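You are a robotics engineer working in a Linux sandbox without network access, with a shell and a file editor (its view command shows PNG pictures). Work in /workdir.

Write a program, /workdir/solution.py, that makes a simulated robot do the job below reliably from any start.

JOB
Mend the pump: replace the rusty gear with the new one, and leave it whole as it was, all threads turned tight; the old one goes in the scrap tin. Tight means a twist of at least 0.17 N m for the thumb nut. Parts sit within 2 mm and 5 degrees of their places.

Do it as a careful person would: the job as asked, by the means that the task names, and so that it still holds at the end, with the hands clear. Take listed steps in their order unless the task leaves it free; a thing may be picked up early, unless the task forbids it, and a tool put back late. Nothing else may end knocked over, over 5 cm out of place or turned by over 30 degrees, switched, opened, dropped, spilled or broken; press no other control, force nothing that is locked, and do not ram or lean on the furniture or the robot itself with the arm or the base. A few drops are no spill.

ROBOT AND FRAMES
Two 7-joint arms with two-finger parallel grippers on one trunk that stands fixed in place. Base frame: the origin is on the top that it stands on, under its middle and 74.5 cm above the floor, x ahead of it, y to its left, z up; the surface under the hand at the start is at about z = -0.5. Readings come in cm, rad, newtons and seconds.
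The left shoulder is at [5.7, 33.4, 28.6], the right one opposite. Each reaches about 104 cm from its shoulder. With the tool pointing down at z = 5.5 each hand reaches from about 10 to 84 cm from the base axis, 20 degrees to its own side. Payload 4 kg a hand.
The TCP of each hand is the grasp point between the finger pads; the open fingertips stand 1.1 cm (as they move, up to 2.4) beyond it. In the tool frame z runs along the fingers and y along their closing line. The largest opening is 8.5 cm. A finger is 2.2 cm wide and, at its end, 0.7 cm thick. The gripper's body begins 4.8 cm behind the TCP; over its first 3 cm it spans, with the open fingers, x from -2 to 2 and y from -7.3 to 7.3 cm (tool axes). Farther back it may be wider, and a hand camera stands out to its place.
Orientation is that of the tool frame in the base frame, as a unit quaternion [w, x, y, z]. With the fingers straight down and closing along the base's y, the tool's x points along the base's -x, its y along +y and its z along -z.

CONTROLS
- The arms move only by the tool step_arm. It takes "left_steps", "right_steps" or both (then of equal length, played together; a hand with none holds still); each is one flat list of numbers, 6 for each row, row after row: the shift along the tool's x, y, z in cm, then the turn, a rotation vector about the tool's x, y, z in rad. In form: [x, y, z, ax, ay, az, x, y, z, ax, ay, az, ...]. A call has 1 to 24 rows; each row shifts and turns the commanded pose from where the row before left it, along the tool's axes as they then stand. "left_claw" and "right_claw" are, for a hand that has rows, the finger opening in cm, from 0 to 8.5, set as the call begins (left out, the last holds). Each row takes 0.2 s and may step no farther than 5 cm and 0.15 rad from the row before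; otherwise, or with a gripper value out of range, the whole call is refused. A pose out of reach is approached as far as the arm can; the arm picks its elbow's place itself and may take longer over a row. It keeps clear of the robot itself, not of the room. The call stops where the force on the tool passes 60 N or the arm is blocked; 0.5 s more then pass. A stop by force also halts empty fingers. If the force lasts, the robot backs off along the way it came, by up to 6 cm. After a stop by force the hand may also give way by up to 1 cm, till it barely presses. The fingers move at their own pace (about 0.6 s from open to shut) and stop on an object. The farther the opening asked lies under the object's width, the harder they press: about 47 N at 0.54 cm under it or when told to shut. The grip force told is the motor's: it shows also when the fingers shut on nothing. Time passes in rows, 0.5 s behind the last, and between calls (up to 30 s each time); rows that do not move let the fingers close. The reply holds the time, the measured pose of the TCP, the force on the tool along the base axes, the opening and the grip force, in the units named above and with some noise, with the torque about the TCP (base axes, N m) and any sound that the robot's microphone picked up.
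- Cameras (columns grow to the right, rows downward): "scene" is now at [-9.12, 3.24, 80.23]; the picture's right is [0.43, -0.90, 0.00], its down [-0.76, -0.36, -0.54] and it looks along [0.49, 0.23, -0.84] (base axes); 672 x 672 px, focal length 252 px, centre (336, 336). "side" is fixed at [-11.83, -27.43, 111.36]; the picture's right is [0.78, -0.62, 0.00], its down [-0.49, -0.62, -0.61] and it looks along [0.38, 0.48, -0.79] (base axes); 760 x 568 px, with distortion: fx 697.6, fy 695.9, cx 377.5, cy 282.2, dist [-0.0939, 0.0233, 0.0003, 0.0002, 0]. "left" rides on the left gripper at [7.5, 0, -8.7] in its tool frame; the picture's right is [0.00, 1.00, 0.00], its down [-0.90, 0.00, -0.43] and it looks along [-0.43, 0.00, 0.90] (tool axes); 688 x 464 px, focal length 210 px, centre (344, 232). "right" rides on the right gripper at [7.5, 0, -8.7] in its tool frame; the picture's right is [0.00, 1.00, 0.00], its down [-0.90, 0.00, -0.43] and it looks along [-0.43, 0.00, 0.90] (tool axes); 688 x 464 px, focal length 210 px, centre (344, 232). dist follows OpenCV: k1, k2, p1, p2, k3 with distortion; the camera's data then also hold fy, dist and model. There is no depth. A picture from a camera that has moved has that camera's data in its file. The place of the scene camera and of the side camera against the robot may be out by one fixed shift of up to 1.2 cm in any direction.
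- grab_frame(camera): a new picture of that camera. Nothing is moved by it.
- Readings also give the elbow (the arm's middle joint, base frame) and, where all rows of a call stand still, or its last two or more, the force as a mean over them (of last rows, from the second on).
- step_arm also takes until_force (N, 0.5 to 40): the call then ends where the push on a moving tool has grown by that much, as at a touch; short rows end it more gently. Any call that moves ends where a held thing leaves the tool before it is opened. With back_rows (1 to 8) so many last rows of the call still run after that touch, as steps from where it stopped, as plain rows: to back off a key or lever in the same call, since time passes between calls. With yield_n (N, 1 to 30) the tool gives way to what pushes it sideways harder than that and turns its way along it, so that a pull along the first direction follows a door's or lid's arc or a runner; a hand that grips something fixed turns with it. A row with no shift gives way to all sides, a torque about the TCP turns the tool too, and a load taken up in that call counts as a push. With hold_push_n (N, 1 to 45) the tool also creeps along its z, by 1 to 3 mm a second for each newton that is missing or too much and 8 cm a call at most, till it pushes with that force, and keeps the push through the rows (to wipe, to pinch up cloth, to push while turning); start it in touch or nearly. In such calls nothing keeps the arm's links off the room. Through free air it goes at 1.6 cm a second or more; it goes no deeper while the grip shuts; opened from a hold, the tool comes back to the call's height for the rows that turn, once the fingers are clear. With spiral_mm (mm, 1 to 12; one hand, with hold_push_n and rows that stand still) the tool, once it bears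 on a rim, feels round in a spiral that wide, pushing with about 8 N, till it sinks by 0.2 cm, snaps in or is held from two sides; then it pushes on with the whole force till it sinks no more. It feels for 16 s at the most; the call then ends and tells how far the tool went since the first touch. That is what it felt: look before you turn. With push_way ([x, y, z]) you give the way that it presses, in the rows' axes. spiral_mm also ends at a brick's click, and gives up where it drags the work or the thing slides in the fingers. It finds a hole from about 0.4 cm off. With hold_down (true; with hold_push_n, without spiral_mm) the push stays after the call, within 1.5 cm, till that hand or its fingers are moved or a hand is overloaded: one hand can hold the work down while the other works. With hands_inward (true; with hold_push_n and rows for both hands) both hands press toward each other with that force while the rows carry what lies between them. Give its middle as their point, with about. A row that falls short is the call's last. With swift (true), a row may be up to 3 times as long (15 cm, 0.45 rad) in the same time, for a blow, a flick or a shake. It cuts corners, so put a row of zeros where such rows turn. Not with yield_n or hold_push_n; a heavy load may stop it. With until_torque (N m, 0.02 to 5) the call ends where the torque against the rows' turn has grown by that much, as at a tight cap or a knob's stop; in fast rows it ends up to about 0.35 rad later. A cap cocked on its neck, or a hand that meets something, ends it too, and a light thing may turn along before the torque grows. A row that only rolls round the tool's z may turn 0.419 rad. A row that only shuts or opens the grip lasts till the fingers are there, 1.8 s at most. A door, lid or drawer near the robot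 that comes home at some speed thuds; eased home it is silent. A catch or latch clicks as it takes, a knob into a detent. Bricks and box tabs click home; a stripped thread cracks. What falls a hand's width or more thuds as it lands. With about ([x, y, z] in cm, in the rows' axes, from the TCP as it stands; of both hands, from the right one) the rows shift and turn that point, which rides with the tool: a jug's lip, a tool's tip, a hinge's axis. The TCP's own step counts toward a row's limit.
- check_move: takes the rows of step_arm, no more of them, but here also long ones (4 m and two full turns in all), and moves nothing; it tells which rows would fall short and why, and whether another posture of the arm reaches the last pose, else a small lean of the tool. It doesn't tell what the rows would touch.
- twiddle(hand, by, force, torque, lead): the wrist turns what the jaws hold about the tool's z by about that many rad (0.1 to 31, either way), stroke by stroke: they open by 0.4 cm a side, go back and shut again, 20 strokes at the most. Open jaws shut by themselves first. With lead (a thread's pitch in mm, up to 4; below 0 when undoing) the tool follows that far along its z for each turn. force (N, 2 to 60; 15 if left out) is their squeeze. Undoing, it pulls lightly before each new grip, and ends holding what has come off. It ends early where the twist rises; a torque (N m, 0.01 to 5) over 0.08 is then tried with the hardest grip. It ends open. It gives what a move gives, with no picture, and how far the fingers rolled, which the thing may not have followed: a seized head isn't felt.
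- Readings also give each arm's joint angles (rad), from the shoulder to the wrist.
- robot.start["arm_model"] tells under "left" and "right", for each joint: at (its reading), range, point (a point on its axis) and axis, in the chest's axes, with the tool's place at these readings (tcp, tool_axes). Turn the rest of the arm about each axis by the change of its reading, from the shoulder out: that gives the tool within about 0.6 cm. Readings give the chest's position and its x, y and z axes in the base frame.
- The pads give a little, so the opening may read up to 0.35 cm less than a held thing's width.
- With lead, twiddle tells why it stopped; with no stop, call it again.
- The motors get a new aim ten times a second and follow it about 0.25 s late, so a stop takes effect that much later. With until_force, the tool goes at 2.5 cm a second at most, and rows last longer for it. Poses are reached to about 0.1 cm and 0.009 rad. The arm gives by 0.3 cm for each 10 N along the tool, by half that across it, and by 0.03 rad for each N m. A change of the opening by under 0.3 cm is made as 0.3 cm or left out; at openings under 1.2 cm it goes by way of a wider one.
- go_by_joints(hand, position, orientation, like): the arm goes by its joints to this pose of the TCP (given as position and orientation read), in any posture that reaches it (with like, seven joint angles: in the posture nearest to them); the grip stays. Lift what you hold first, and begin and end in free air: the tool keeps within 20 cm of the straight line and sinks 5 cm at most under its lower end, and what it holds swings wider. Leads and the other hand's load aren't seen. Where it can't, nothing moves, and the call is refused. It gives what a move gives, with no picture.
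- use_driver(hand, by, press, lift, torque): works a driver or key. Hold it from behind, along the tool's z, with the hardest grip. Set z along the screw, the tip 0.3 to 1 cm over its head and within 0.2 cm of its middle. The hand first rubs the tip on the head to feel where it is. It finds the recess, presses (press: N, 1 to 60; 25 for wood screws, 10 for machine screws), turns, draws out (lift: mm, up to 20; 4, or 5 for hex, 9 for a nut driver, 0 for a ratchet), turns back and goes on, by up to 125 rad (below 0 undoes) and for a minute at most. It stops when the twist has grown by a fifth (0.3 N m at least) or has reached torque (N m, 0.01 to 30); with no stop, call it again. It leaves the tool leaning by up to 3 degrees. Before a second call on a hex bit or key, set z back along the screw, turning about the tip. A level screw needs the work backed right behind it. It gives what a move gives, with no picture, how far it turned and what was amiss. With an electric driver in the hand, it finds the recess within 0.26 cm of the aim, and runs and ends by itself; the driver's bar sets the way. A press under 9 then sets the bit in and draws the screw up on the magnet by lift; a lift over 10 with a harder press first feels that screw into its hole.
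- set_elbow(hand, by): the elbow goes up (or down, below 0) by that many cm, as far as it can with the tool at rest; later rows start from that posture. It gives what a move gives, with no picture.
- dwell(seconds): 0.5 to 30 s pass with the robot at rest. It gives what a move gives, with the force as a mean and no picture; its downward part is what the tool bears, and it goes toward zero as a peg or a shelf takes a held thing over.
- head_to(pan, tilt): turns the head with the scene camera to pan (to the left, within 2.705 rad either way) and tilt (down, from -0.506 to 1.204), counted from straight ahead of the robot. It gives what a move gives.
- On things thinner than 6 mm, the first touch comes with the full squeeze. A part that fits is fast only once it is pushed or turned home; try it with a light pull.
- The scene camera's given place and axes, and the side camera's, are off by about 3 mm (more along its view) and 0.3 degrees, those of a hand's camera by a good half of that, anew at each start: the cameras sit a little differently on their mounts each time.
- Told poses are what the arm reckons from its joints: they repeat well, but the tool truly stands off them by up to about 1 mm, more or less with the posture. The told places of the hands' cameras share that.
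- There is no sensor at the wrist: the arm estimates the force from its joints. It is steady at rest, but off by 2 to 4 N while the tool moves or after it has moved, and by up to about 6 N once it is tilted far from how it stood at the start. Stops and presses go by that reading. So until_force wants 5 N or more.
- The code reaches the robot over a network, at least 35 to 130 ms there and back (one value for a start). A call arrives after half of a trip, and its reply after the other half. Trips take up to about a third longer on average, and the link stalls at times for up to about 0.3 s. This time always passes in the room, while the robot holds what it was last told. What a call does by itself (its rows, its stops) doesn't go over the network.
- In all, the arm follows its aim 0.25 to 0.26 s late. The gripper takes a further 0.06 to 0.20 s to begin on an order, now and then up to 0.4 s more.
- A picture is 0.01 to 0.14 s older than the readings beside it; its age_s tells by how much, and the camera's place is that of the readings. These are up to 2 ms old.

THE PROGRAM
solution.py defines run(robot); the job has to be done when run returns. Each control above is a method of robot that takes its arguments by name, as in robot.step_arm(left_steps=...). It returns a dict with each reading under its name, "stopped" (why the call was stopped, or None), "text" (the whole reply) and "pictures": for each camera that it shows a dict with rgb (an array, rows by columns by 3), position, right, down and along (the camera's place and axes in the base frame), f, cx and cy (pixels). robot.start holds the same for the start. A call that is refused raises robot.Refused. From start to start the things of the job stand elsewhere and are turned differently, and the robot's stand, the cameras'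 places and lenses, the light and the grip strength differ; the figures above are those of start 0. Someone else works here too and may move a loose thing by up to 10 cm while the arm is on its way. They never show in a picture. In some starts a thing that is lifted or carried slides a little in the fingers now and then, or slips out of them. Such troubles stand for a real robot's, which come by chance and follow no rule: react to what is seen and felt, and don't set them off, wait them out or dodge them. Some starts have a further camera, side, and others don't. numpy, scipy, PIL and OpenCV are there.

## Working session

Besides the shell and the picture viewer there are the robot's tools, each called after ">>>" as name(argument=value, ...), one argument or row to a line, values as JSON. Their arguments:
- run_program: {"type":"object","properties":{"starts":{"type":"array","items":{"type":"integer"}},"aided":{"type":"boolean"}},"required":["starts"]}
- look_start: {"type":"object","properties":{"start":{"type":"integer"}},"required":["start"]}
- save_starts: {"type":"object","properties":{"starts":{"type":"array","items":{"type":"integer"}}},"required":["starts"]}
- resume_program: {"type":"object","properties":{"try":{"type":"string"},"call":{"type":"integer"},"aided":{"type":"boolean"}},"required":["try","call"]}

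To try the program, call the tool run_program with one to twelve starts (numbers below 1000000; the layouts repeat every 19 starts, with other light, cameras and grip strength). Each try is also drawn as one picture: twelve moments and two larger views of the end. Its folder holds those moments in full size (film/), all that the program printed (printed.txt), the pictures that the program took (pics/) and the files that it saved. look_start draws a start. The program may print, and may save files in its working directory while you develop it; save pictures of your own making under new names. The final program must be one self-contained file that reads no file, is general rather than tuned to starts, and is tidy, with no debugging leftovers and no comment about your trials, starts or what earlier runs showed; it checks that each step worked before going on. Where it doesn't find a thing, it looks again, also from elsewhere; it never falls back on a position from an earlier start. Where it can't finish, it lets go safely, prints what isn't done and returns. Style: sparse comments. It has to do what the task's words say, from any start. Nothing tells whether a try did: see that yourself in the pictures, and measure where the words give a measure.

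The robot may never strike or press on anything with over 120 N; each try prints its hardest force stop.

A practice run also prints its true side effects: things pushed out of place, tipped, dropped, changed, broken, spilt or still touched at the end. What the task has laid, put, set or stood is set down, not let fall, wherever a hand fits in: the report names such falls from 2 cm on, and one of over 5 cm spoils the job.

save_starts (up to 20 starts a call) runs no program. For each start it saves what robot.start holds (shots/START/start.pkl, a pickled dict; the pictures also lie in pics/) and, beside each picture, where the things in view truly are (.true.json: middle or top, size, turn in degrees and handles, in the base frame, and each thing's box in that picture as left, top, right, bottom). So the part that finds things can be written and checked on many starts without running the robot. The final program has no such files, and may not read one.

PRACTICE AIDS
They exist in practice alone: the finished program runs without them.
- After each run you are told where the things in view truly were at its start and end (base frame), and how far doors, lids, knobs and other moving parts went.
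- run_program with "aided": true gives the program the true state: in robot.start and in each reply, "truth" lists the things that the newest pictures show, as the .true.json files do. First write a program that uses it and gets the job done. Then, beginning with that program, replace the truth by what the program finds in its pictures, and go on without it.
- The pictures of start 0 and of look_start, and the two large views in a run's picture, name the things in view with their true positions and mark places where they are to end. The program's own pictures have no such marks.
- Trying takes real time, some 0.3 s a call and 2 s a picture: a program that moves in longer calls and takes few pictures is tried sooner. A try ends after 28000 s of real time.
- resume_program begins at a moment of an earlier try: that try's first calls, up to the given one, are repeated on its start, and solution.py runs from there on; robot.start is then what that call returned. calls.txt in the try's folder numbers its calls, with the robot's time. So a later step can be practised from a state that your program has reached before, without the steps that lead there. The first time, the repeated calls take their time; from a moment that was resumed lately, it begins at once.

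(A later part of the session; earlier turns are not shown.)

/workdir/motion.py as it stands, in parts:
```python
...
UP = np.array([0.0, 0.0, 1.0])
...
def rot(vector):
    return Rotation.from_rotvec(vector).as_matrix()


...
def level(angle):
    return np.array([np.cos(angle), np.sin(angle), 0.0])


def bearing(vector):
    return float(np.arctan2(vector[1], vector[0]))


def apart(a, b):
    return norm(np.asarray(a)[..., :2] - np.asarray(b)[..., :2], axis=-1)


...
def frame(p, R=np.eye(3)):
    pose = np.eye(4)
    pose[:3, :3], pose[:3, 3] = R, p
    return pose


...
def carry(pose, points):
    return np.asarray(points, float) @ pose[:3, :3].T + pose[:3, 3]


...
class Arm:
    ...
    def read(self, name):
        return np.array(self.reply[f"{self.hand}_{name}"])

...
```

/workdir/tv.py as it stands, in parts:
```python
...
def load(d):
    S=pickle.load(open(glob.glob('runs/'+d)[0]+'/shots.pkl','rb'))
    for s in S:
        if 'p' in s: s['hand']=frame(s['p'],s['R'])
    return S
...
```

>>> run_program(
  starts=[29],
  aided=true,
)

```text
start 29: the program ran to its end; ended at 142 s after 48 calls; force stops 0; side effects: pump body was pushed out of place; picture: runs/012_start29/film.png
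truly, at the start (base frame, cm): drive gear middle [46.6, 15.2, 4.5], turned -150.0 degrees; new gear middle [32.1, -0.5, 3.2], turned 64.0 degrees; pump cover middle [45.0, 14.3, 5.2], turned -150.0 degrees; thumb nut middle [47.6, 18.8, 6.1], turned -49.0 degrees; thumb nut middle [50.2, 14.4, 6.1], turned -150.0 degrees; thumb nut middle [39.8, 14.3, 6.1], turned -150.0 degrees; thumb nut middle [42.4, 9.8, 6.2], turned -106.0 degrees; rusty gear middle [43.5, 13.4, 3.7], turned -135.0 degrees; pump scrap top [66.0, 24.9, 1.3], turned -150.0 degrees; leaflet middle [57.3, -9.5, 12.6], turned -150.0 degrees; pump body middle [45.0, 14.3, 3.6], turned -150.0 degrees; pump board middle [45.3, 13.9, 0.7], turned -150.0 degrees; scrap tin middle [66.0, 24.9, 2.4], turned -150.0 degrees
truly, at the end (base frame, cm): drive gear middle [52.0, 8.8, 4.5], turned -160.0 degrees; new gear middle [32.1, -0.5, 3.2], turned 64.0 degrees; pump cover middle [50.3, 8.2, 5.2], turned -160.0 degrees; thumb nut middle [53.6, 12.2, 6.1], turned -59.0 degrees; thumb nut middle [55.4, 7.3, 6.1], turned -160.0 degrees; thumb nut middle [45.2, 9.1, 6.1], turned -162.0 degrees; thumb nut middle [46.9, 4.2, 6.2], turned -69.0 degrees; rusty gear middle [48.6, 7.6, 3.7], turned -147.0 degrees; pump scrap top [66.0, 24.9, 1.3], turned -150.0 degrees; pump body middle [50.3, 8.2, 3.6], turned -160.0 degrees; pump board middle [45.2, 13.9, 0.7], turned -150.0 degrees; leaflet middle [57.3, -9.5, 12.6], turned -150.0 degrees; scrap tin middle [66.0, 24.9, 2.4], turned -150.0 degrees
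48 calls 142.2 s 148 real; 0 mishaps;       ! 48 step_arm stops so far: 1
```

```bash
cd /workdir; cut -c1-230 runs/012_start29/log.txt | head -50
```

```text
      ! 1 step_arm left hand out of reach, approached as far as the arm can: row 4 (row 4: joint 6, 7 at its end (1 is at the shoulder); short by 0.1 cm and 0.367 rad)
      ! 8 step_arm left hand out of reach, approached as far as the arm can: row 3 (row 3: joint 6, 7 at its end (1 is at the shoulder); short by 2.4 cm and 0.07 rad)
      ! 9 step_arm left hand out of reach, approached as far as the arm can: row 4 (row 4: joint 6, 7 at its end (1 is at the shoulder); short by 1.1 cm and 0.035 rad)
12 t28 spot_pump  -> True <[45.13 14.57  1.39] yaw 30.4 tilt 0.0>[0. 0. 0. 0. 0. 0.]
      ! 18 step_arm left hand out of reach, approached as far as the arm can: row 3 (row 3: joint 6, 7 at its end (1 is at the shoulder); short by 0.1 cm and 0.07 rad)
      ! 23 step_arm left hand out of reach, approached as far as the arm can: row 1 (row 1: joint 6, 7 at its end (1 is at the shoulder); short by 0.2 cm and 0.14 rad)
      ! 28 step_arm left hand out of reach, approached as far as the arm can: row 23 (row 23: joint 6, 7 at its end (1 is at the shoulder); short by 0.2 cm and 0.14 rad)
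      ! 35 step_arm stopped in row 7 (left hand): touch
35 t110 lower  -> 0.95 z 8.85 F [-0.8 -1.2  1.9] Tz -0.11 w 0.0 j [ 1.8   1.84 -2.98]
      ! 37 go_by_joints stops so far: 1 | stopped (left hand): the arm was blocked (hand on something outside); the commanded pose is now the measured one
      ! 38 step_arm stops so far: 1
      ! 39 step_arm stops so far: 1
      ! 40 step_arm stops so far: 1
40 t132 lower  -> -0.81 z 7.09 F [-0.3 -1.2  2.2] Tz -0.01 w 0.0 j [-1.62 -1.81  1.02]
      ! 41 step_arm stops so far: 1
      ! 42 go_by_joints stops so far: 1
      ! 43 step_arm stops so far: 1
      ! 44 step_arm stops so far: 1
      ! 45 step_arm stops so far: 1
45 t139 lower  -> -1.06 z 6.84 F [-1.9 -0.6  1.9] Tz -0.08 w 0.0 j [-1.64 -1.79  1.01]
      ! 46 step_arm stops so far: 1
Stopped: the cover is not where it is seen. Not done: find the pump, take off nut 1, take off nut 2, take off nut 3, take off nut 4, take off the cover, put the rusty gear in the tin, fit the new gear, refit the cover, refit and t
      ! 47 step_arm stops so far: 1
      ! 48 step_arm stops so far: 1
```

>>> save_starts(
  starts=[29,48,67,86,27,46,65,84,24,43,62,81,28,47,66,85,36,55,74,93],
)

```text
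shots/29: start.pkl, pics/000_scene.true.json, pics/000_right.true.json, pics/000_left.true.json, pics/000_side.true.json
shots/48: start.pkl, pics/000_scene.true.json, pics/000_right.true.json, pics/000_left.true.json, pics/000_side.true.json
shots/67: start.pkl, pics/000_scene.true.json, pics/000_right.true.json, pics/000_left.true.json, pics/000_side.true.json
shots/86: start.pkl, pics/000_scene.true.json, pics/000_right.true.json, pics/000_left.true.json, pics/000_side.true.json
shots/27: start.pkl, pics/000_scene.true.json, pics/000_right.true.json, pics/000_left.true.json, pics/000_side.true.json
shots/46: start.pkl, pics/000_scene.true.json, pics/000_right.true.json, pics/000_left.true.json, pics/000_side.true.json
shots/65: start.pkl, pics/000_scene.true.json, pics/000_right.true.json, pics/000_left.true.json, pics/000_side.true.json
shots/84: start.pkl, pics/000_scene.true.json, pics/000_right.true.json, pics/000_left.true.json, pics/000_side.true.json
shots/24: start.pkl, pics/000_scene.true.json, pics/000_right.true.json, pics/000_left.true.json, pics/000_side.true.json
shots/43: start.pkl, pics/000_scene.true.json, pics/000_right.true.json, pics/000_left.true.json, pics/000_side.true.json
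shots/62: start.pkl, pics/000_scene.true.json, pics/000_right.true.json, pics/000_left.true.json, pics/000_side.true.json
shots/81: start.pkl, pics/000_scene.true.json, pics/000_right.true.json, pics/000_left.true.json, pics/000_side.true.json
shots/28: start.pkl, pics/000_scene.true.json, pics/000_right.true.json, pics/000_left.true.json, pics/000_side.true.json
shots/47: start.pkl, pics/000_scene.true.json, pics/000_right.true.json, pics/000_left.true.json, pics/000_side.true.json
shots/66: start.pkl, pics/000_scene.true.json, pics/000_right.true.json, pics/000_left.true.json, pics/000_side.true.json
shots/85: start.pkl, pics/000_scene.true.json, pics/000_right.true.json, pics/000_left.true.json, pics/000_side.true.json
shots/36: start.pkl, pics/000_scene.true.json, pics/000_right.true.json, pics/000_left.true.json, pics/000_side.true.json
shots/55: start.pkl, pics/000_scene.true.json, pics/000_right.true.json, pics/000_left.true.json, pics/000_side.true.json
shots/74: start.pkl, pics/000_scene.true.json, pics/000_right.true.json, pics/000_left.true.json, pics/000_side.true.json
shots/93: start.pkl, pics/000_scene.true.json, pics/000_right.true.json, pics/000_left.true.json, pics/000_side.true.json
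```

```bash
cd /workdir && python - <<'E'
import pickle,numpy as np,os
for n in sorted(map(int,os.listdir('shots')),key=lambda n:(n%19,n)):
    s=pickle.load(open(f'shots/{n}/start.pkl','rb'))
    for h in('left','right'):
        j=s[h+'_joint angles']
        if abs(j[2])>1.3 or abs(j[4])>.55 or j[1]<0 or n==29: print(n,n%19,h,np.round(j,2).tolist(),np.round(s[h+'_position']).tolist(),np.round(s[h+'_elbow']).tolist(),s[h+'_orientation'])
E
```

```text
5 5 right [-1.0, 0.71, -1.67, 1.74, 0.71, 1.51, 2.38] [42.0, -35.0, 28.0] [20.0, -57.0, 61.0] [0.0, 0.0, 1.0, 0.0]
24 5 right [0.69, 0.41, 1.31, 1.56, -0.39, 1.48, -2.5] [45.0, -41.0, 33.0] [20.0, -23.0, 67.0] [0.0, 0.001, 1.0, -0.001]
43 5 right [-0.77, 0.5, -1.36, 1.48, 0.49, 1.55, 2.56] [46.0, -30.0, 34.0] [20.0, -47.0, 66.0] [0.0, 0.001, 1.0, 0.001]
62 5 right [-0.87, 0.69, -1.52, 1.74, 0.7, 1.41, 2.38] [44.0, -32.0, 26.0] [22.0, -54.0, 62.0] [0.0, 0.001, 1.0, 0.001]
81 5 right [0.35, 0.69, 1.1, 1.35, -0.61, 1.45, -2.43] [56.0, -45.0, 26.0] [32.0, -24.0, 61.0] [0.0, 0.001, 1.0, 0.0]
100 5 right [1.92, -0.55, 1.13, 1.75, 0.49, 1.64, 2.33] [35.0, -29.0, 36.0] [14.0, -53.0, 65.0] [0.0, -0.002, 1.0, -0.001]
119 5 right [0.76, 0.38, 1.37, 1.61, -0.37, 1.47, -2.5] [44.0, -41.0, 33.0] [18.0, -23.0, 68.0] [0.0, 0.001, 1.0, 0.0]
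101 6 left [1.9, -0.62, 1.27, 1.64, 0.6, 1.68, 2.52] [40.0, 37.0, 36.0] [15.0, 55.0, 63.0] [0.0, -0.001, 1.0, 0.0]
8 8 left [2.08, -0.54, 1.31, 1.83, 0.52, 1.48, 2.28] [37.0, 27.0, 32.0] [17.0, 51.0, 65.0] [0.001, -0.001, 1.0, 0.0]
46 8 left [-0.99, 0.53, -1.78, 1.72, 0.52, 1.55, 2.3] [37.0, 27.0, 34.0] [16.0, 51.0, 65.0] [0.0, 0.0, 1.0, 0.0]
65 8 left [2.33, -0.78, 1.21, 1.77, 0.72, 1.68, 1.99] [39.0, 25.0, 32.0] [27.0, 53.0, 59.0] [-0.001, 0.001, 1.0, -0.001]
103 8 left [2.02, -0.68, 1.37, 1.76, 0.67, 1.55, 2.42] [41.0, 35.0, 30.0] [18.0, 56.0, 62.0] [-0.001, -0.002, 1.0, 0.002]
9 9 left [-0.72, 0.44, -1.46, 1.65, 0.44, 1.45, 2.35] [40.0, 23.0, 33.0] [18.0, 45.0, 67.0] [0.001, 0.0, 1.0, -0.001]
66 9 left [-0.66, 0.56, -1.31, 1.52, 0.54, 1.48, 2.48] [47.0, 27.0, 31.0] [23.0, 47.0, 65.0] [0.0, 0.001, 1.0, 0.0]
85 9 left [-0.71, 0.33, -1.33, 1.62, 0.32, 1.44, 2.5] [40.0, 23.0, 34.0] [15.0, 42.0, 69.0] [0.0, 0.001, 1.0, 0.0]
29 10 left [1.92, -0.66, 1.29, 1.72, 0.63, 1.62, 2.48] [40.0, 37.0, 33.0] [16.0, 56.0, 62.0] [0.001, -0.001, 1.0, 0.001]
29 10 right [0.66, 0.31, -0.11, 1.55, 0.04, 1.28, 2.36] [37.0, -4.0, 29.0] [16.0, -26.0, 69.0] [0.0, 0.0, 1.0, 0.0]
86 10 left [-2.25, -0.66, -1.22, 1.69, -0.62, 1.69, -2.1] [38.0, 39.0, 34.0] [22.0, 12.0, 61.0] [0.001, 0.0, 1.0, 0.0]
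105 10 left [-0.93, 0.46, -1.39, 1.6, 0.45, 1.47, 2.65] [43.0, 33.0, 33.0] [16.0, 48.0, 67.0] [0.0, -0.001, 1.0, -0.001]
110 15 right [0.7, 0.38, 1.37, 1.63, -0.38, 1.44, -2.43] [43.0, -43.0, 32.0] [19.0, -23.0, 67.0] [0.0, -0.001, 1.0, 0.0]
111 16 right [-2.27, -0.77, -1.23, 1.76, -0.72, 1.66, -2.06] [40.0, -37.0, 30.0] [24.0, -10.0, 58.0] [0.0, 0.0, 1.0, -0.002]
55 17 left [2.14, -0.55, 1.29, 1.7, 0.52, 1.61, 2.27] [38.0, 26.0, 35.0] [18.0, 50.0, 65.0] [0.001, 0.0, 1.0, 0.0]
112 17 left [-0.76, 0.65, -1.52, 1.54, 0.65, 1.56, 2.39] [46.0, 29.0, 32.0] [23.0, 51.0, 62.0] [0.001, 0.0, 1.0, 0.0]
```

```bash
cd /workdir && cat > t2.py <<'E'
exec(open('tv.py').read())
import os
def fk(m,q):
    T=np.eye(4); pts=[]
    for a,p,ax,x in zip(m['at'],m['point'],m['axis'],q):
        pts.append(carry(T,p)); T=T@frame(p,rot(np.array(ax)*(x-a)))@frame(-np.array(p))
    return np.array(pts+[carry(T,m['tcp'])])+28.57*UP
rows=[]
for n in sorted(map(int,os.listdir('shots')),key=lambda n:(n%19,n)):
    s=pickle.load(open(f'shots/{n}/start.pkl','rb'))
    for h in('left','right'):
        m=s['arm_model'][h]; j=np.array(s[h+'_joint angles']); sh=np.array(m['point'][1]); o=bearing(s[h+'_position']-sh)
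        like=np.array([o,0.0,0,1.62,0,1.52,np.sign(j[6])*1.5])
        P=np.array([fk(m,j+(like-j)*t) for t in np.linspace(0,1,21)])
        d=P[:,-1]-P[0,-1]
        rows.append([n,d[:,2].min(),(d@level(o)).max(),abs(d@level(o+np.pi/2)).max(),apart(P[-1,-1],sh),P[-1,-1,2]])
rows=np.array(rows); print(rows.min(0),rows.max(0)); print(rows[np.argsort(-rows[:,3])[:5]])
E
python t2.py
```

```text
[ 0.   -3.09  0.    0.36 30.92 38.14] [119.     0.     1.98  31.88  31.96  38.16]
[[  0.     0.     0.    31.88  31.96  38.15]
 [113.     0.     0.    31.77  31.95  38.16]
 [ 18.     0.     0.    31.55  31.93  38.15]
 [118.     0.     0.    30.99  30.95  38.15]
 [100.     0.     0.    30.86  30.94  38.16]]
```

```bash
cd /workdir && cat motion.py && cat build.sh && cat dev.py
```

```text
"""Mends the gear pump: nuts and cover off, rusty gear into the tin, new gear in, cover and nuts back on."""

import contextlib
import copy
from dataclasses import dataclass

import cv2
import numpy as np
from numpy.linalg import inv, norm
from scipy.spatial.transform import Rotation

UP = np.array([0.0, 0.0, 1.0])
STILL = [0.0] * 6
SHORT = "out of reach"


class Trouble(Exception):
    """The job cannot go on."""


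class Mishap(Trouble):
    """A step went wrong, and another attempt may put it right."""


# Geometry


def wrap(angle, period=2 * np.pi):
    return (angle + period / 2) % period - period / 2


def rot(vector):
    return Rotation.from_rotvec(vector).as_matrix()


def rotvec(matrix):
    return Rotation.from_matrix(matrix).as_rotvec()


def level(angle):
    return np.array([np.cos(angle), np.sin(angle), 0.0])


def bearing(vector):
    return float(np.arctan2(vector[1], vector[0]))


def apart(a, b):
    return norm(np.asarray(a)[..., :2] - np.asarray(b)[..., :2], axis=-1)


def swing(axis):
    """The rotation vector that tips the vertical onto axis."""
    return level(bearing(axis) + np.pi / 2) * np.arctan2(norm(axis[:2]), axis[2])


def frame(p, R=np.eye(3)):
    pose = np.eye(4)
    pose[:3, :3], pose[:3, 3] = R, p
    return pose


def spun(pose, angle):
    return pose @ frame(0, rot(UP * angle))


def raised(pose, height):
    return frame(height * UP) @ pose


def carry(pose, points):
    return np.asarray(points, float) @ pose[:3, :3].T + pose[:3, 3]


def grid(half_x, half_y, gap):
    ticks = [gap * np.arange(-round(half / gap), round(half / gap) + 1) for half in (half_x, half_y)]
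    x, y = np.meshgrid(*ticks, indexing="ij")
    return np.dstack([x, y, 0 * x])


def tool(heading, lean=(0, 0, 0)):
    """Fingers down, the camera on the side of heading, then tipped by lean."""
    return rot(lean) @ rot(UP * heading) @ np.diag([1.0, -1.0, -1.0])


def slanted(heading, slant):
    """The tool tipped about its closing line; a positive slant lifts the camera."""
    return tool(heading, -slant * level(heading + np.pi / 2))


def heading_and_lean(pose):
    lean = swing(-pose[:3, 2])
    return bearing(rot(-lean) @ pose[:3, 0]), lean


# Moving


class Arm:
    """One arm, moved by poses in the base frame. aim is the pose last commanded."""

    def __init__(self, robot, hand):
        self.robot, self.hand, self.reply = robot, hand, robot.start
        self.shoulder = np.add(robot.start["chest position"], robot.start["arm_model"][hand]["point"][1])
        self.aim = self.pose

    def read(self, name):
        return np.array(self.reply[f"{self.hand}_{name}"])

    @property
    def p(self):
        return self.read("position")

    @property
    def pose(self):
        return frame(self.p, Rotation.from_quat(np.roll(self.read("orientation"), -1)).as_matrix())

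    @property
    def width(self):
        return float(self.read("gripper_width"))

    def outward(self, p):
        return bearing(p - self.shoulder)

    def wrist(self, pose):
        """Roughly the last joint's angle, which cannot pass half a turn."""
        return wrap(heading_and_lean(pose)[0] - self.outward(pose[:3, 3]))

    def upright(self, p, wrist=None):
        return frame(p, tool(self.outward(p) + (self.wrist(self.aim) if wrist is None else wrist)))

    def step(self, rows, claw=None, **options):
        """Play the rows and return why they ended early, if they did."""
        if claw is not None:
            options[f"{self.hand}_claw"] = float(claw)
        rows = np.reshape(rows, (-1, 6)).astype(float)
        for first in range(0, len(rows), 24):
            options[f"{self.hand}_steps"] = rows[first:first + 24].ravel().tolist()
            self.reply = self.robot.step_arm(**options)
            if self.reply["stopped"] or SHORT in self.reply["text"]:
                self.aim = self.pose
                return self.reply["stopped"] or SHORT
            for row in rows[first:first + 24]:
                self.aim = self.aim @ frame(row[:3], rot(row[3:]))
        return None

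    def rows(self, poses, pace=4.0, turn_pace=0.145):
        rows = []
        for start, end in zip([self.aim] + poses, poses):
            (heading, lean), (_, last_lean) = heading_and_lean(start), heading_and_lean(end)
            turn = self.wrist(end) - self.wrist(start) + wrap(self.outward(end[:3, 3]) - self.outward(start[:3, 3]))
            shift, before = end[:3, 3] - start[:3, 3], start[:3, :3]
            count = int(max(norm(shift) / pace, (abs(turn) + norm(last_lean - lean)) / turn_pace)) + 1
            for share in np.arange(1, count + 1) / count:
                after = tool(heading + share * turn, lean + share * (last_lean - lean))
                rows.append(np.r_[before.T @ shift / count, rotvec(before.T @ after)].round(7))
                before = after
        return rows

    def reaches(self, poses):
        rows = np.ravel(self.rows(poses, 20, 0.5)[:24]).tolist()
        return "every row is in reach" in self.robot.check_move(**{f"{self.hand}_steps": rows})["text"]

    def move(self, pose, pace=4.0, **options):
        return self.step(self.rows([pose], pace), **options)

    def twist(self, angle, advance=0.0, pace=0.4, **options):
        """Roll about the fingers; a positive angle tightens a thread and lowers the wrist's angle."""
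        count = int(abs(angle) / pace) + 1
        return self.step([[0, 0, advance / count, 0, 0, angle / count]] * count, **options)

    def claw(self, opening):
        self.step([STILL], claw=opening)

    def rest(self, count):
        self.step([STILL] * count)

    def settle(self, pose):
        """With nothing pressing on the hand: take out what is left between it and the pose."""
        self.rest(1)
        for _ in range(3):
            error = inv(pose) @ self.pose
            if norm(error[:3, 3]) < 0.05 and norm(rotvec(error[:3, :3])) < 0.008:
                break
            self.aim = self.pose
            self.step(self.rows([pose]) + [STILL] * 2)

    def unwind(self):
        """Roll the wrist away from the ends of its range."""
        angle = self.read("joint angles")[6]
        self.twist(angle - np.clip(angle, -1, 1))

    def straighten(self):
        """In free air: bring back an elbow that has sagged sideways, which costs the wrist its range."""
        outward, joints = self.outward(self.p), self.read("joint angles")
        if abs((self.read("elbow") - self.shoulder) @ level(outward + np.pi / 2)) > 6:
            like = np.array([outward, abs(joints[1]), 0, joints[3], 0, joints[5], self.wrist(self.pose)]).tolist()
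            with contextlib.suppress(self.robot.Refused):
                self.reply = self.robot.go_by_joints(
                    hand=self.hand, position=self.p.tolist(), orientation=self.read("orientation").tolist(), like=like
                )
                self.aim = self.pose
#!/bin/bash
# build.sh [final|dev|EXP.py]
cd /workdir
case "$1" in
final) cat motion.py vision.py job.py > solution.py;;
dev) cat motion.py vision.py job.py dev.py > solution.py;;
*) cat motion.py vision.py job.py dev.py "$1" > solution.py;;
esac
python -c "import solution" && wc -l solution.py


# ---- DEV ----
import pickle, time, sys, traceback
np.set_printoptions(precision=2, suppress=True, linewidth=220)
LOG = []
class Guard:
    def __init__(s, robot, calls=2500, secs=4500):
        s._r, s._n, s._t, s.count, s.t = robot, calls, time.time() + secs, 0, 0
        s.start, s.Refused, s.truth = robot.start, robot.Refused, robot.start.get('truth')
    def __getattr__(s, k):
        def f(**kw):
            s.count += 1
            if s.count > s._n or time.time() > s._t: raise SystemExit('guard')
            r = getattr(s._r, k)(**kw)
            s.t = r.get('t', s.t)
            if k == 'grab_frame': s.truth = r.get('truth'); s.pic = r['pictures'][kw['camera']]
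            else:
                x = [l for l in r['text'].split('\n') if not l.startswith(('left_','right_','chest','head','t:', 'every row', 'left joints', 'right joints'))]
                x = ' | '.join(x).replace("the force on the tool changed by as much as was asked; the commanded pose now lies on the row's line, as far along as the tool got", 'touch')
                if x: print('      !', s.count, k, x[:260])
            return r
        return f
SHOTS = []
def brief(x, job):
    if isinstance(x, np.ndarray) and x.shape == (4, 4):
        return f'<{x[:3,3]} yaw {np.degrees(bearing(x[:3,0])):.1f} tilt {np.degrees(np.arccos(np.clip(x[2,2],-1,1))):.1f}>'
    if isinstance(x, Thing): return x.name
    if isinstance(x, (list, tuple)): return '[' + ' '.join(brief(y, job) for y in x[:4]) + ']'
    if isinstance(x, (float, np.floating)): return f'{x:.2f}'
    if isinstance(x, (View, Part)): return type(x).__name__[0]
    if callable(x): return x.__name__
    if isinstance(x, np.ndarray) and x.size > 6: return '..'
    return str(x)
def trace(name, args=True, truth=False):
    f = getattr(Job, name)
    def g(self, *a, **k):
        if name == 'bring': print('==', brief(a, self))
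        r = f(self, *a, **k)
        A = self.arm; x = ''
        if name in ('stroke', 'threaded', 'lower', 'coax'):
            x = f"z {A.p[2]-self.board[2,3]:.2f} F {A.read('force')} Tz {A.read('ft_torque')[2]} w {A.width} j {A.read('joint angles')[[2,4,6]]}"
        if name in ('check_hold', 'take_up') and self.load: x = f'hold {brief(self.load.hold, self)} look {brief(self.load.look, self)}'
        if name in ('track', 'measure_pump', 'spot_pump'): x = brief(self.pump, self) + (str(self.mount) if name != 'track' else '')
        print(self.robot.count, f't{self.robot.t:.0f}', name, brief(a, self) if args else '', '->', brief(r, self), x)
        if truth and self.robot.truth:
            n = {'cover': 'pump cover'}.get(a[0].name, a[0].name) if a and isinstance(a[0], Thing) else 'pump body'
            print('        true', [(t['centre'], t['yaw'], t['tilt']) for t in self.robot.truth if t['name'] == n])
        sys.stdout.flush()
        return r
    g.__name__ = name
    setattr(Job, name, g)
for n in 'bring stroke threaded free_spot recognise check_hold meshing'.split(): trace(n)
for n in 'lower coax choose candidates track spot_pump'.split(): trace(n, False)
for n in 'rise find measure_pump take_up'.split(): trace(n, False, True)
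_snap = Job.snap
def snap(self):
    v = _snap(self)
    p = dict(self.robot.pic); p['rgb'] = cv2.imencode('.jpg', p['rgb'], [cv2.IMWRITE_JPEG_QUALITY, 97, cv2.IMWRITE_JPEG_SAMPLING_FACTOR, 0x111111])[1]
    SHOTS.append(dict(p, call=self.robot.count, hand=v.hand, w=v.opening, truth=self.robot.truth, mount=self.mount, pump=self.pump, board=self.board, wood=self.wood, load=self.load and (self.load.thing.name, self.load.hold, self.load.look), by=[f.name for f in traceback.extract_stack() if f.name != 'g'][-4:-1]))
    return v
Job.snap = snap
_run = run
def run(robot):
    out, t0 = sys.stdout, time.time()
    sys.stdout = open('log.txt', 'w')
    g = Guard(robot)
    try: globals().get('experiment', _run)(g)
    except BaseException: traceback.print_exc(file=sys.stdout)
    finally:
        sys.stdout.close(); sys.stdout = out
        pickle.dump(SHOTS, open('shots.pkl', 'wb'))
        L = open('log.txt').read().split('\n')
        print(g.count, 'calls', g.t, 's', round(time.time() - t0), 'real;', sum(l.startswith('Once') for l in L), 'mishaps;', L[-2][:150])
```

```bash
cd /workdir && cat vision.py
```

```text
# Shapes


def outline(x, y, half_x, half_y, radius, z, gap=0.25):
    """Points and tangents round a rectangle grown by radius: a disc, a slot or a plate."""
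    fine = []
    for quarter, (sx, sy) in enumerate([(1, 1), (-1, 1), (-1, -1), (1, -1)]):
        angle = (quarter + np.linspace(0, 1, 16)) * np.pi / 2
        fine += zip(x + sx * half_x + radius * np.cos(angle), y + sy * half_y + radius * np.sin(angle))
    return resample(np.array(fine), z, gap)


def resample(loop, z, gap):
    loop = np.c_[loop, np.full(len(loop), z)]
    loop = np.r_[loop, loop[:1]]
    run = np.r_[0, np.cumsum(norm(np.diff(loop, axis=0), axis=1))]
    count = 12 * int(np.ceil(run[-1] / gap / 12))
    marks = (np.arange(count) + 0.5) * run[-1] / count
    before, after = (np.stack([np.interp(marks + d, run, c) for c in loop.T], 1) for d in (-0.02, 0.02))
    return np.c_[(before + after) / 2, (after - before) / 0.04]


def hidden(points, eye, solids):
    """Which points the solids (x, y, half x, half y, radius, foot, top) hide from the eye."""
    ray = eye - points + 1e-9
    out = np.zeros(len(points), bool)
    for x, y, hx, hy, radius, foot, top in solids:
        low = ([x - hx - radius, y - hy - radius, foot + 0.03] - points) / ray
        high = ([x + hx + radius, y + hy + radius, top - 0.03] - points) / ray
        enter = np.maximum(np.minimum(low, high).max(1), 0)
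        leave = np.minimum(np.maximum(low, high).min(1), 1)
        for share in np.linspace(0, 1, 7):
            q = points + (enter + share * (leave - enter))[:, None] * ray
            beyond = np.maximum(np.abs(q[:, :2] - [x, y]) - [hx, hy], 0)
            out |= (enter < leave) & (np.hypot(*beyond.T) < radius - 0.02)
    return out


def fingertip(opening):
    return 2.4 - 1.3 * (opening / 8.5) ** 2.3


def gripper(opening):
    tip, solids = fingertip(opening), [(0, 0, 0, 1, 3.7, -14, -6.0)]
    for side in (-1, 1):
        solids.append((0, side * (opening / 2 + 0.6), 1.1, 0.6, 0.12, tip - 3.9, tip + 0.15))
        solids.append((0, side * (opening / 2 + 2.2), 1.5, 1.9, 0.2, -7, tip - 2.8))
    return solids


def disc(x, y, radius, z, gap=0.2):
    return outline(x, y, 0, 0, radius, z, gap)


def ridges(foot, top):
    return [np.r_[2.05 * level(k * TOOTH) + z * UP, UP] for k in range(12) for z in np.linspace(foot, top, 4)]


def teeth(z, gap):
    flank = [(1.39, 0.19), (1.72, 0.2), (1.92, 0.14), (2.08, 0.06)]
    tooth = np.array([(r, -w, 0) for r, w in flank] + [(r, w, 0) for r, w in flank[::-1]])
    return resample(np.vstack([tooth @ rot(UP * k * TOOTH).T for k in range(12)])[:, :2], z, gap)


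class Part:
    """A rigid shape: its sharp edges and the solids that it is made of.

    middle is its centre's height on its axis, and period the turn after which it looks the same.
    rests holds the tilt in degrees and the centre's height for each way that it can lie on a top.
    grips holds where on its axis it is taken and how wide it is there: standing, then lying.
    sure is the match at which it counts as seen.
    """

    def __init__(self, rims, solids, middle=0.0, period=0.0, rests=(), grips=(), sure=0.6):
        self.rims, self.solids, self.middle, self.period = np.vstack(rims), solids, middle, period
        self.rests, self.grips, self.sure = rests, grips, sure
        self.half = self.rims[:, :2].max(0)
        self.spins = np.linspace(0, period, int(period * self.half[0] / 0.4) + 1, endpoint=False)

    def centre(self, pose):
        return carry(pose, self.middle * UP)

    def edges(self, eye):
        edges = [self.rims]
        for x, y, half_x, half_y, radius, foot, top in self.solids:
            reach = apart(eye, (x, y))
            if half_x == half_y == 0 and radius < min(1.3, reach):
                for side in (-1, 1):
                    flank = [x, y, 0] + radius * level(bearing(eye - [x, y, 0]) + side * np.arccos(radius / reach))
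                    edges += [np.r_[flank + z * UP, UP] for z in np.arange(foot + 0.2, top - 0.15, 0.3)]
        edges = np.vstack(edges)
        rays = edges[:, :3] - eye
        edges = edges[np.abs((rays * edges[:, 3:]).sum(1)) < 0.85 * norm(rays, axis=1)]
        return edges[~hidden(edges[:, :3], eye, self.solids)]

    def resting(self, place):
        """The poses in which the part can lie on a top at this place."""
        for tilt, height in self.rests:
            for way in np.arange(24 if tilt % 180 else 1) * np.pi / 12:
                pose = frame(place + height * UP, rot(np.radians(tilt) * level(way))) @ frame(-self.middle * UP)
                yield from (spun(pose, spin) for spin in self.spins)


# The parts' sizes in cm. The pump's x axis runs from the drive gear to the gear that is changed.
STUDS = [(4.5, -2.6), (-4.5, 2.6), (-4.5, -2.6), (4.5, 2.6)]
AXLE, TOOTH, PITCH = 1.8, np.pi / 6, 0.125
GEAR_SEAT, COVER_SEAT, NUT_SEAT, THREAD_TOP, BOSS_TOP = 0.5, 3.2, 4.0, 4.8, 5.5
BOARD_HALF = (36, 14)
POCKETS = np.vstack([disc(x, 0, 2.18, 3.15) for x in (-AXLE, AXLE)])

BODY = Part(
    [outline(0, 0, 4.8, 2.8, 0.8, 3.15, 0.35), POCKETS[apart(abs(POCKETS), (AXLE, 0)) > 2.15]],
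    [(0, 0, 4.8, 2.8, 0.8, 0, 3.15)] + [(x, y, 0, 0, 0.38, 3.2, 5.5) for x, y in STUDS],
)
COVER = Part(
    [outline(0, 0, 4.8, 2.8, 0.8, 0.78, 0.35), outline(0, 0, AXLE, 0, 1.2, 2.28, 0.5)]
    + [disc(x, 0, 0.67, 2.3) for x in (-AXLE, AXLE)] + [disc(x, y, 0.47, 0.8, 0.3) for x, y in STUDS],
    [(0, 0, 4.8, 2.8, 0.8, 0, 0.8), (0, 0, AXLE, 0, 1.2, 0.8, 2.3)],
    middle=0.8, period=np.pi, rests=[(0, 0.8)], grips=[(1.65, 2.4)], sure=0.62,
)
NUT = Part(
    [disc(0, 0, 1.17, 2.37), disc(0, 0, 0.46, 2.4, 0.13), disc(0, 0, 1.19, 1.2, 0.35)]
    + [disc(0, 0, 0.7, 0), disc(0, 0, 0.46, 0)],
    [(0, 0, 0, 0, 1.19, 1.2, 2.37), (0, 0, 0, 0, 0.7, 0, 1.2)],
    middle=1.2, rests=[(0, 1.2), (35, 1.3), (67, 1.1), (90, 1.2), (180, 1.2)], grips=[(1.8, 2.4)], sure=0.62,
)
GEAR = Part(
    [teeth(2.68, 0.2), disc(0, 0, 0.57, 4.67), teeth(1.0, 0.3), disc(0, 0, 0.55, 0), ridges(1.25, 2.45)],
    [(0, 0, 0, 0, 1.95, 1.0, 2.66), (0, 0, 0, 0, 0.6, 2.66, 4.67), (0, 0, 0, 0, 0.6, 0, 1.0)],
    middle=1.85, period=TOOTH, rests=[(0, 1.85), (31, 1.85), (90, 2.03), (128, 2.15), (180, 2.85)],
    grips=[(3.6, 1.2), (1.6, 4.1)], sure=0.45,
)
SUNK_GEAR = Part([teeth(2.68, 0.2), disc(0, 0, 0.57, 4.67)], GEAR.solids[1:2], middle=1.85, period=TOOTH, sure=0.35)
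DRIVE_GEAR = Part([teeth(2.68, 0.2)], [(0, 0, 0, 0, 0.6, 2.68, 6.2)], middle=1.85, period=TOOTH, sure=0.25)
TIN = Part([outline(0, 0, 4.8, 3.8, 1.2, 3.0, 0.4)], [], middle=1.5, period=np.pi, rests=[(0, 1.5)], sure=0.65)
TIN_FLOOR = 0.4


# Seeing

# Hues as they differ from the board's wood.
BRASS, STEEL, RUST, RED = (0.06, -0.39), (-0.1, 0.26), (0.28, -0.02), (0.77, 0.17)

# How far a fit may move a part along and about the axes, and the camera on its mount.
FREE = np.array([1, 1, 1, 0.2, 0.2, 0.2])
LEVEL = FREE * [1, 1, 1, 0, 0, 1]
FLAT = FREE * [1, 1, 0, 0, 0, 1]
ON_AXLE = np.array([0.03, 0.03, 1, 0, 0, 0.2])
IN_FINGERS = np.array([0.1, 0.02, 0.4, 0.005, 0.1, 0.05])
MOUNT = np.array([0.2, 0.2, 0.3, 0.003, 0.003, 0.003])


def sample(image, pixels):
    flat = np.float32(pixels).reshape(-1, 2)
    padded = np.resize(flat, (len(flat) // 1024 + 1, 1024, 2))
    values = cv2.remap(image, padded, None, cv2.INTER_LINEAR)
    return values.reshape((-1,) + image.shape[2:])[:len(flat)].reshape(pixels.shape[:-1] + image.shape[2:])


def blur(image, sigma):
    return cv2.GaussianBlur(np.float32(image), (0, 0), sigma)


def likeness(hue, tint):
    """From 0 to 1, how much a hue, counted from the wood's, looks like the tint."""
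    along = hue @ tint / norm(tint)
    return np.clip(along / norm(tint), 0, 1) * np.clip(along / (norm(hue, axis=-1) + 1e-6), 0, 1) ** 6


class View:
    """A picture with its camera. mount is the camera's error on its mount: shift, then turn."""

    def __init__(self, picture, mount=np.zeros(6), hand=None, opening=None):
        axes = np.array([picture[name] for name in ("right", "down", "along")]).T
        self.told, self.mount, self.hand, self.opening = frame(picture["position"], axes), mount, hand, opening
        self.focal, self.centre = picture["f"], np.array([picture["cx"], picture["cy"]]) - 0.5
        self.size = np.array(picture["rgb"].shape[1::-1])
        self.rgb = blur(picture["rgb"], 0.7)
        self.tone = np.sqrt(self.rgb + 8)
        self.hue = 2 * np.log(self.tone[..., [0, 2]] / self.tone[..., [1]])
        gy, gx = np.gradient(self.tone, axis=(0, 1))
        xx, yy, xy = (blur((a * b).sum(2), 0.7) for a, b in ((gx, gx), (gy, gy), (gx, gy)))
        self.grain = np.dstack([xx - yy, 2 * xy]) / (xx + yy + 0.06)[..., None]
        self.busy = blur(norm(self.grain, axis=2), 3)

    @property
    def camera(self):
        return self.told @ frame(self.mount[:3], rot(self.mount[3:]))

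    def from_hand(self):
        """The same picture with the tool frame in place of the base frame."""
        view = copy.copy(self)
        view.told, view.hand = inv(self.hand) @ self.told, np.eye(4)
        return view

    def project(self, points):
        q = carry(inv(self.camera), points)
        return self.centre + self.focal * q[..., :2] / np.maximum(q[..., 2:], 0.5)

    def sees(self, points):
        """Which points lie in the picture and not behind the gripper."""
        pixels = self.project(points)
        inside = ((pixels > 6) & (pixels < self.size - 7)).all(-1)
        if self.hand is None:
            return inside
        back = inv(self.hand)
        return inside & ~hidden(carry(back, points), carry(back, self.camera[:3, 3]), gripper(self.opening))

    def edges(self, part, pose, others=()):
        """The part's visible edges: points, their pixels and their normals in the picture."""
        eye = self.camera[:3, 3]
        edges = part.edges(carry(inv(pose), eye))
        points, ahead = carry(pose, edges[:, :3]), carry(pose, edges[:, :3] + 0.01 * edges[:, 3:])
        keep = self.sees(points)
        for other, place in others:
            back = inv(place)
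            keep &= ~hidden(carry(back, points), carry(back, eye), other.solids)
        pixels = self.project(points[keep])
        along = self.project(ahead[keep]) - pixels
        along /= norm(along, axis=1, keepdims=True) + 1e-12
        return points[keep], pixels, np.c_[-along[:, 1], along[:, 0]]

    def agreement(self, pixels, normals):
        """1 where the picture has an edge that runs as expected, down to -1 where one runs across."""
        wanted = np.c_[normals[:, 0] ** 2 - normals[:, 1] ** 2, 2 * normals[:, 0] * normals[:, 1]]
        return (sample(self.grain, pixels) * wanted).sum(-1)

    def edge_offsets(self, pixels, normals, span):
        """How far along each normal the nearest clear edge lies, and how much to trust it."""
        steps = np.arange(-span - 1, span + 1.01, 0.5)
        profile = sample(self.tone, pixels[:, None] + steps[:, None] * normals[:, None])
        slope = norm(profile[:, 2:] - profile[:, :-2], axis=2)
        left, middle, right, steps = slope[:, :-2], slope[:, 1:-1], slope[:, 2:], steps[2:-2]
        crests = middle * (middle >= left) * (middle > right)
        best = np.arange(len(pixels)), (crests * np.exp(-0.7 * (steps / span) ** 2)).argmax(1)
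        bend = np.maximum(2 * middle[best] - left[best] - right[best], 1e-6)
        offsets = steps[best[1]] + np.clip(0.25 * (right[best] - left[best]) / bend, -0.25, 0.25)
        aligned = np.clip(self.agreement(pixels + offsets[:, None] * normals, normals), 0, 1)
        return offsets, aligned * np.minimum(crests[best] / 0.8, 1)


def match(views, part, pose, others=()):
    """How well the pictures show the part at this pose: about 0 for nothing, 1 at best."""
    votes = np.concatenate([view.agreement(*view.edges(part, pose, others)[1:]) for view in views])
    return votes.sum() / max(len(votes), 20 * len(views))


def refine(views, part, pose, freedom=LEVEL, others=(), spans=(4, 3, 2, 1.5, 1.5), mount=None):
    """Pull the part's edges onto the pictures' edges; with mount, calibrate the camera as well.

    freedom is how far the pose may go along and about the base axes.
    """
    loose = np.r_[freedom, MOUNT * (mount is not None)] + 1e-7
    moved = np.r_[np.zeros(6), np.zeros(6) if mount is None else mount]
    for span in spans:
        slopes, offsets, trust, pivot = [], [], [], part.centre(pose)
        for view in views:
            points, pixels, normals = view.edges(part, pose, others)
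            offset, weight = view.edge_offsets(pixels, normals, span)
            pull = np.stack([((view.project(points + 0.01 * e) - pixels) * normals).sum(1) for e in np.eye(3)], 1) / 0.01
            axes, eye = view.camera[:3, :3], view.camera[:3, 3]
            slopes.append(np.c_[pull, np.cross(points - pivot, pull), -pull @ axes, -np.cross(points - eye, pull) @ axes])
            offsets.append(offset)
            trust.append(weight)
        slopes, offsets, trust = np.vstack(slopes) * loose, np.concatenate(offsets), np.concatenate(trust)
        change = np.zeros(12)
        for _ in range(5):
            weighted = slopes.T * trust / (1 + ((offsets - slopes @ change) / (0.3 * span)) ** 2)
            change = np.linalg.solve(weighted @ slopes + np.eye(12), weighted @ offsets - moved / loose)
        change *= loose
        moved += change
        pose = frame(pivot + change[:3], rot(change[3:6])) @ frame(-pivot) @ pose
        if mount is not None:
            mount += change[6:]
    return pose


def scan(views, part, pose, shifts, others=()):
    """The best match among shifted copies of the pose, with that copy."""
    votes, count = np.zeros(len(shifts)), 0
    for view in views:
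        points, pixels, normals = view.edges(part, pose, others)
        if len(points):
            drift = view.project(points.mean(0) + shifts) - view.project(points.mean(0))
            votes += view.agreement(np.float32(pixels) + np.float32(drift)[:, None], normals).sum(1)
            count += len(points)
    return votes.max() / max(count, 20 * len(views)), frame(shifts[votes.argmax()]) @ pose


def best_fit(views, part, poses, shifts, freedom, others=()):
    """Scan from each of the poses, refine the most promising, and return match and pose of the best."""
    rough = sorted((scan(views, part, pose, shifts.reshape(-1, 3), others) for pose in poses), key=lambda fit: -fit[0])
    fine = [refine(views, part, pose, freedom, others) for _, pose in rough[:5]]
    return max(((match(views, part, pose, others), pose) for pose in fine), key=lambda fit: fit[0])


def surface(views, points):
    """Hue, busyness and visibility at the points, view by view."""
    pixels = [view.project(points) for view in views]
    hue = np.array([sample(view.hue, at) for view, at in zip(views, pixels)])
    busy = np.array([sample(view.busy, at) for view, at in zip(views, pixels)])
    return hue, busy, np.array([view.sees(points) for view in views])


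def peaks(score, ground, spacing, count):
    score = score.copy()
    for _ in range(count):
        best = np.unravel_index(score.argmax(), score.shape)
        yield best
        score[apart(ground, ground[best]) < spacing] = 0


def pump_guesses(view):
    """Poses at which the head camera shows a dark, grey thing in the middle of a pale wooden board."""
    ground = grid(60, 80, 0.5) + [40, 0, 1.5]
    red, green, blue = cv2.split(sample(view.rgb, view.project(ground)))
    warm = red - blue
    pale = np.minimum(green, 3 * warm + 20)

    def contrast(image, plus, minus):
        return np.maximum(cv2.filter2D(image, -1, np.float32(plus / plus.sum() - minus / minus.sum())), 0)

    angles, scores = np.radians(np.arange(0, 180, 3)), []
    for angle in angles:
        offset = np.abs(grid(42, 42, 0.5) @ rot(UP * angle))[..., :2]
        off_pump, off_board = (offset - COVER.half).max(2), (offset - BOARD_HALF).max(2)
        around = (off_pump > 3) & (off_pump < 9)
        edge = contrast(pale, abs(off_board + 1.5) < 1.5, abs(off_board - 1) < 1)
        scores.append(edge * contrast(warm, around, off_pump < 0) * contrast(red, around, off_pump < 1))
    in_front = (ground[..., 0] > 10) & (norm(ground, axis=2) < 75)
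    turn = angles[np.argmax(scores, 0)]
    return [spun(frame(ground[at]), turn[at]) for at in peaks(np.max(scores, 0) * in_front, ground, 8, 2)]
```

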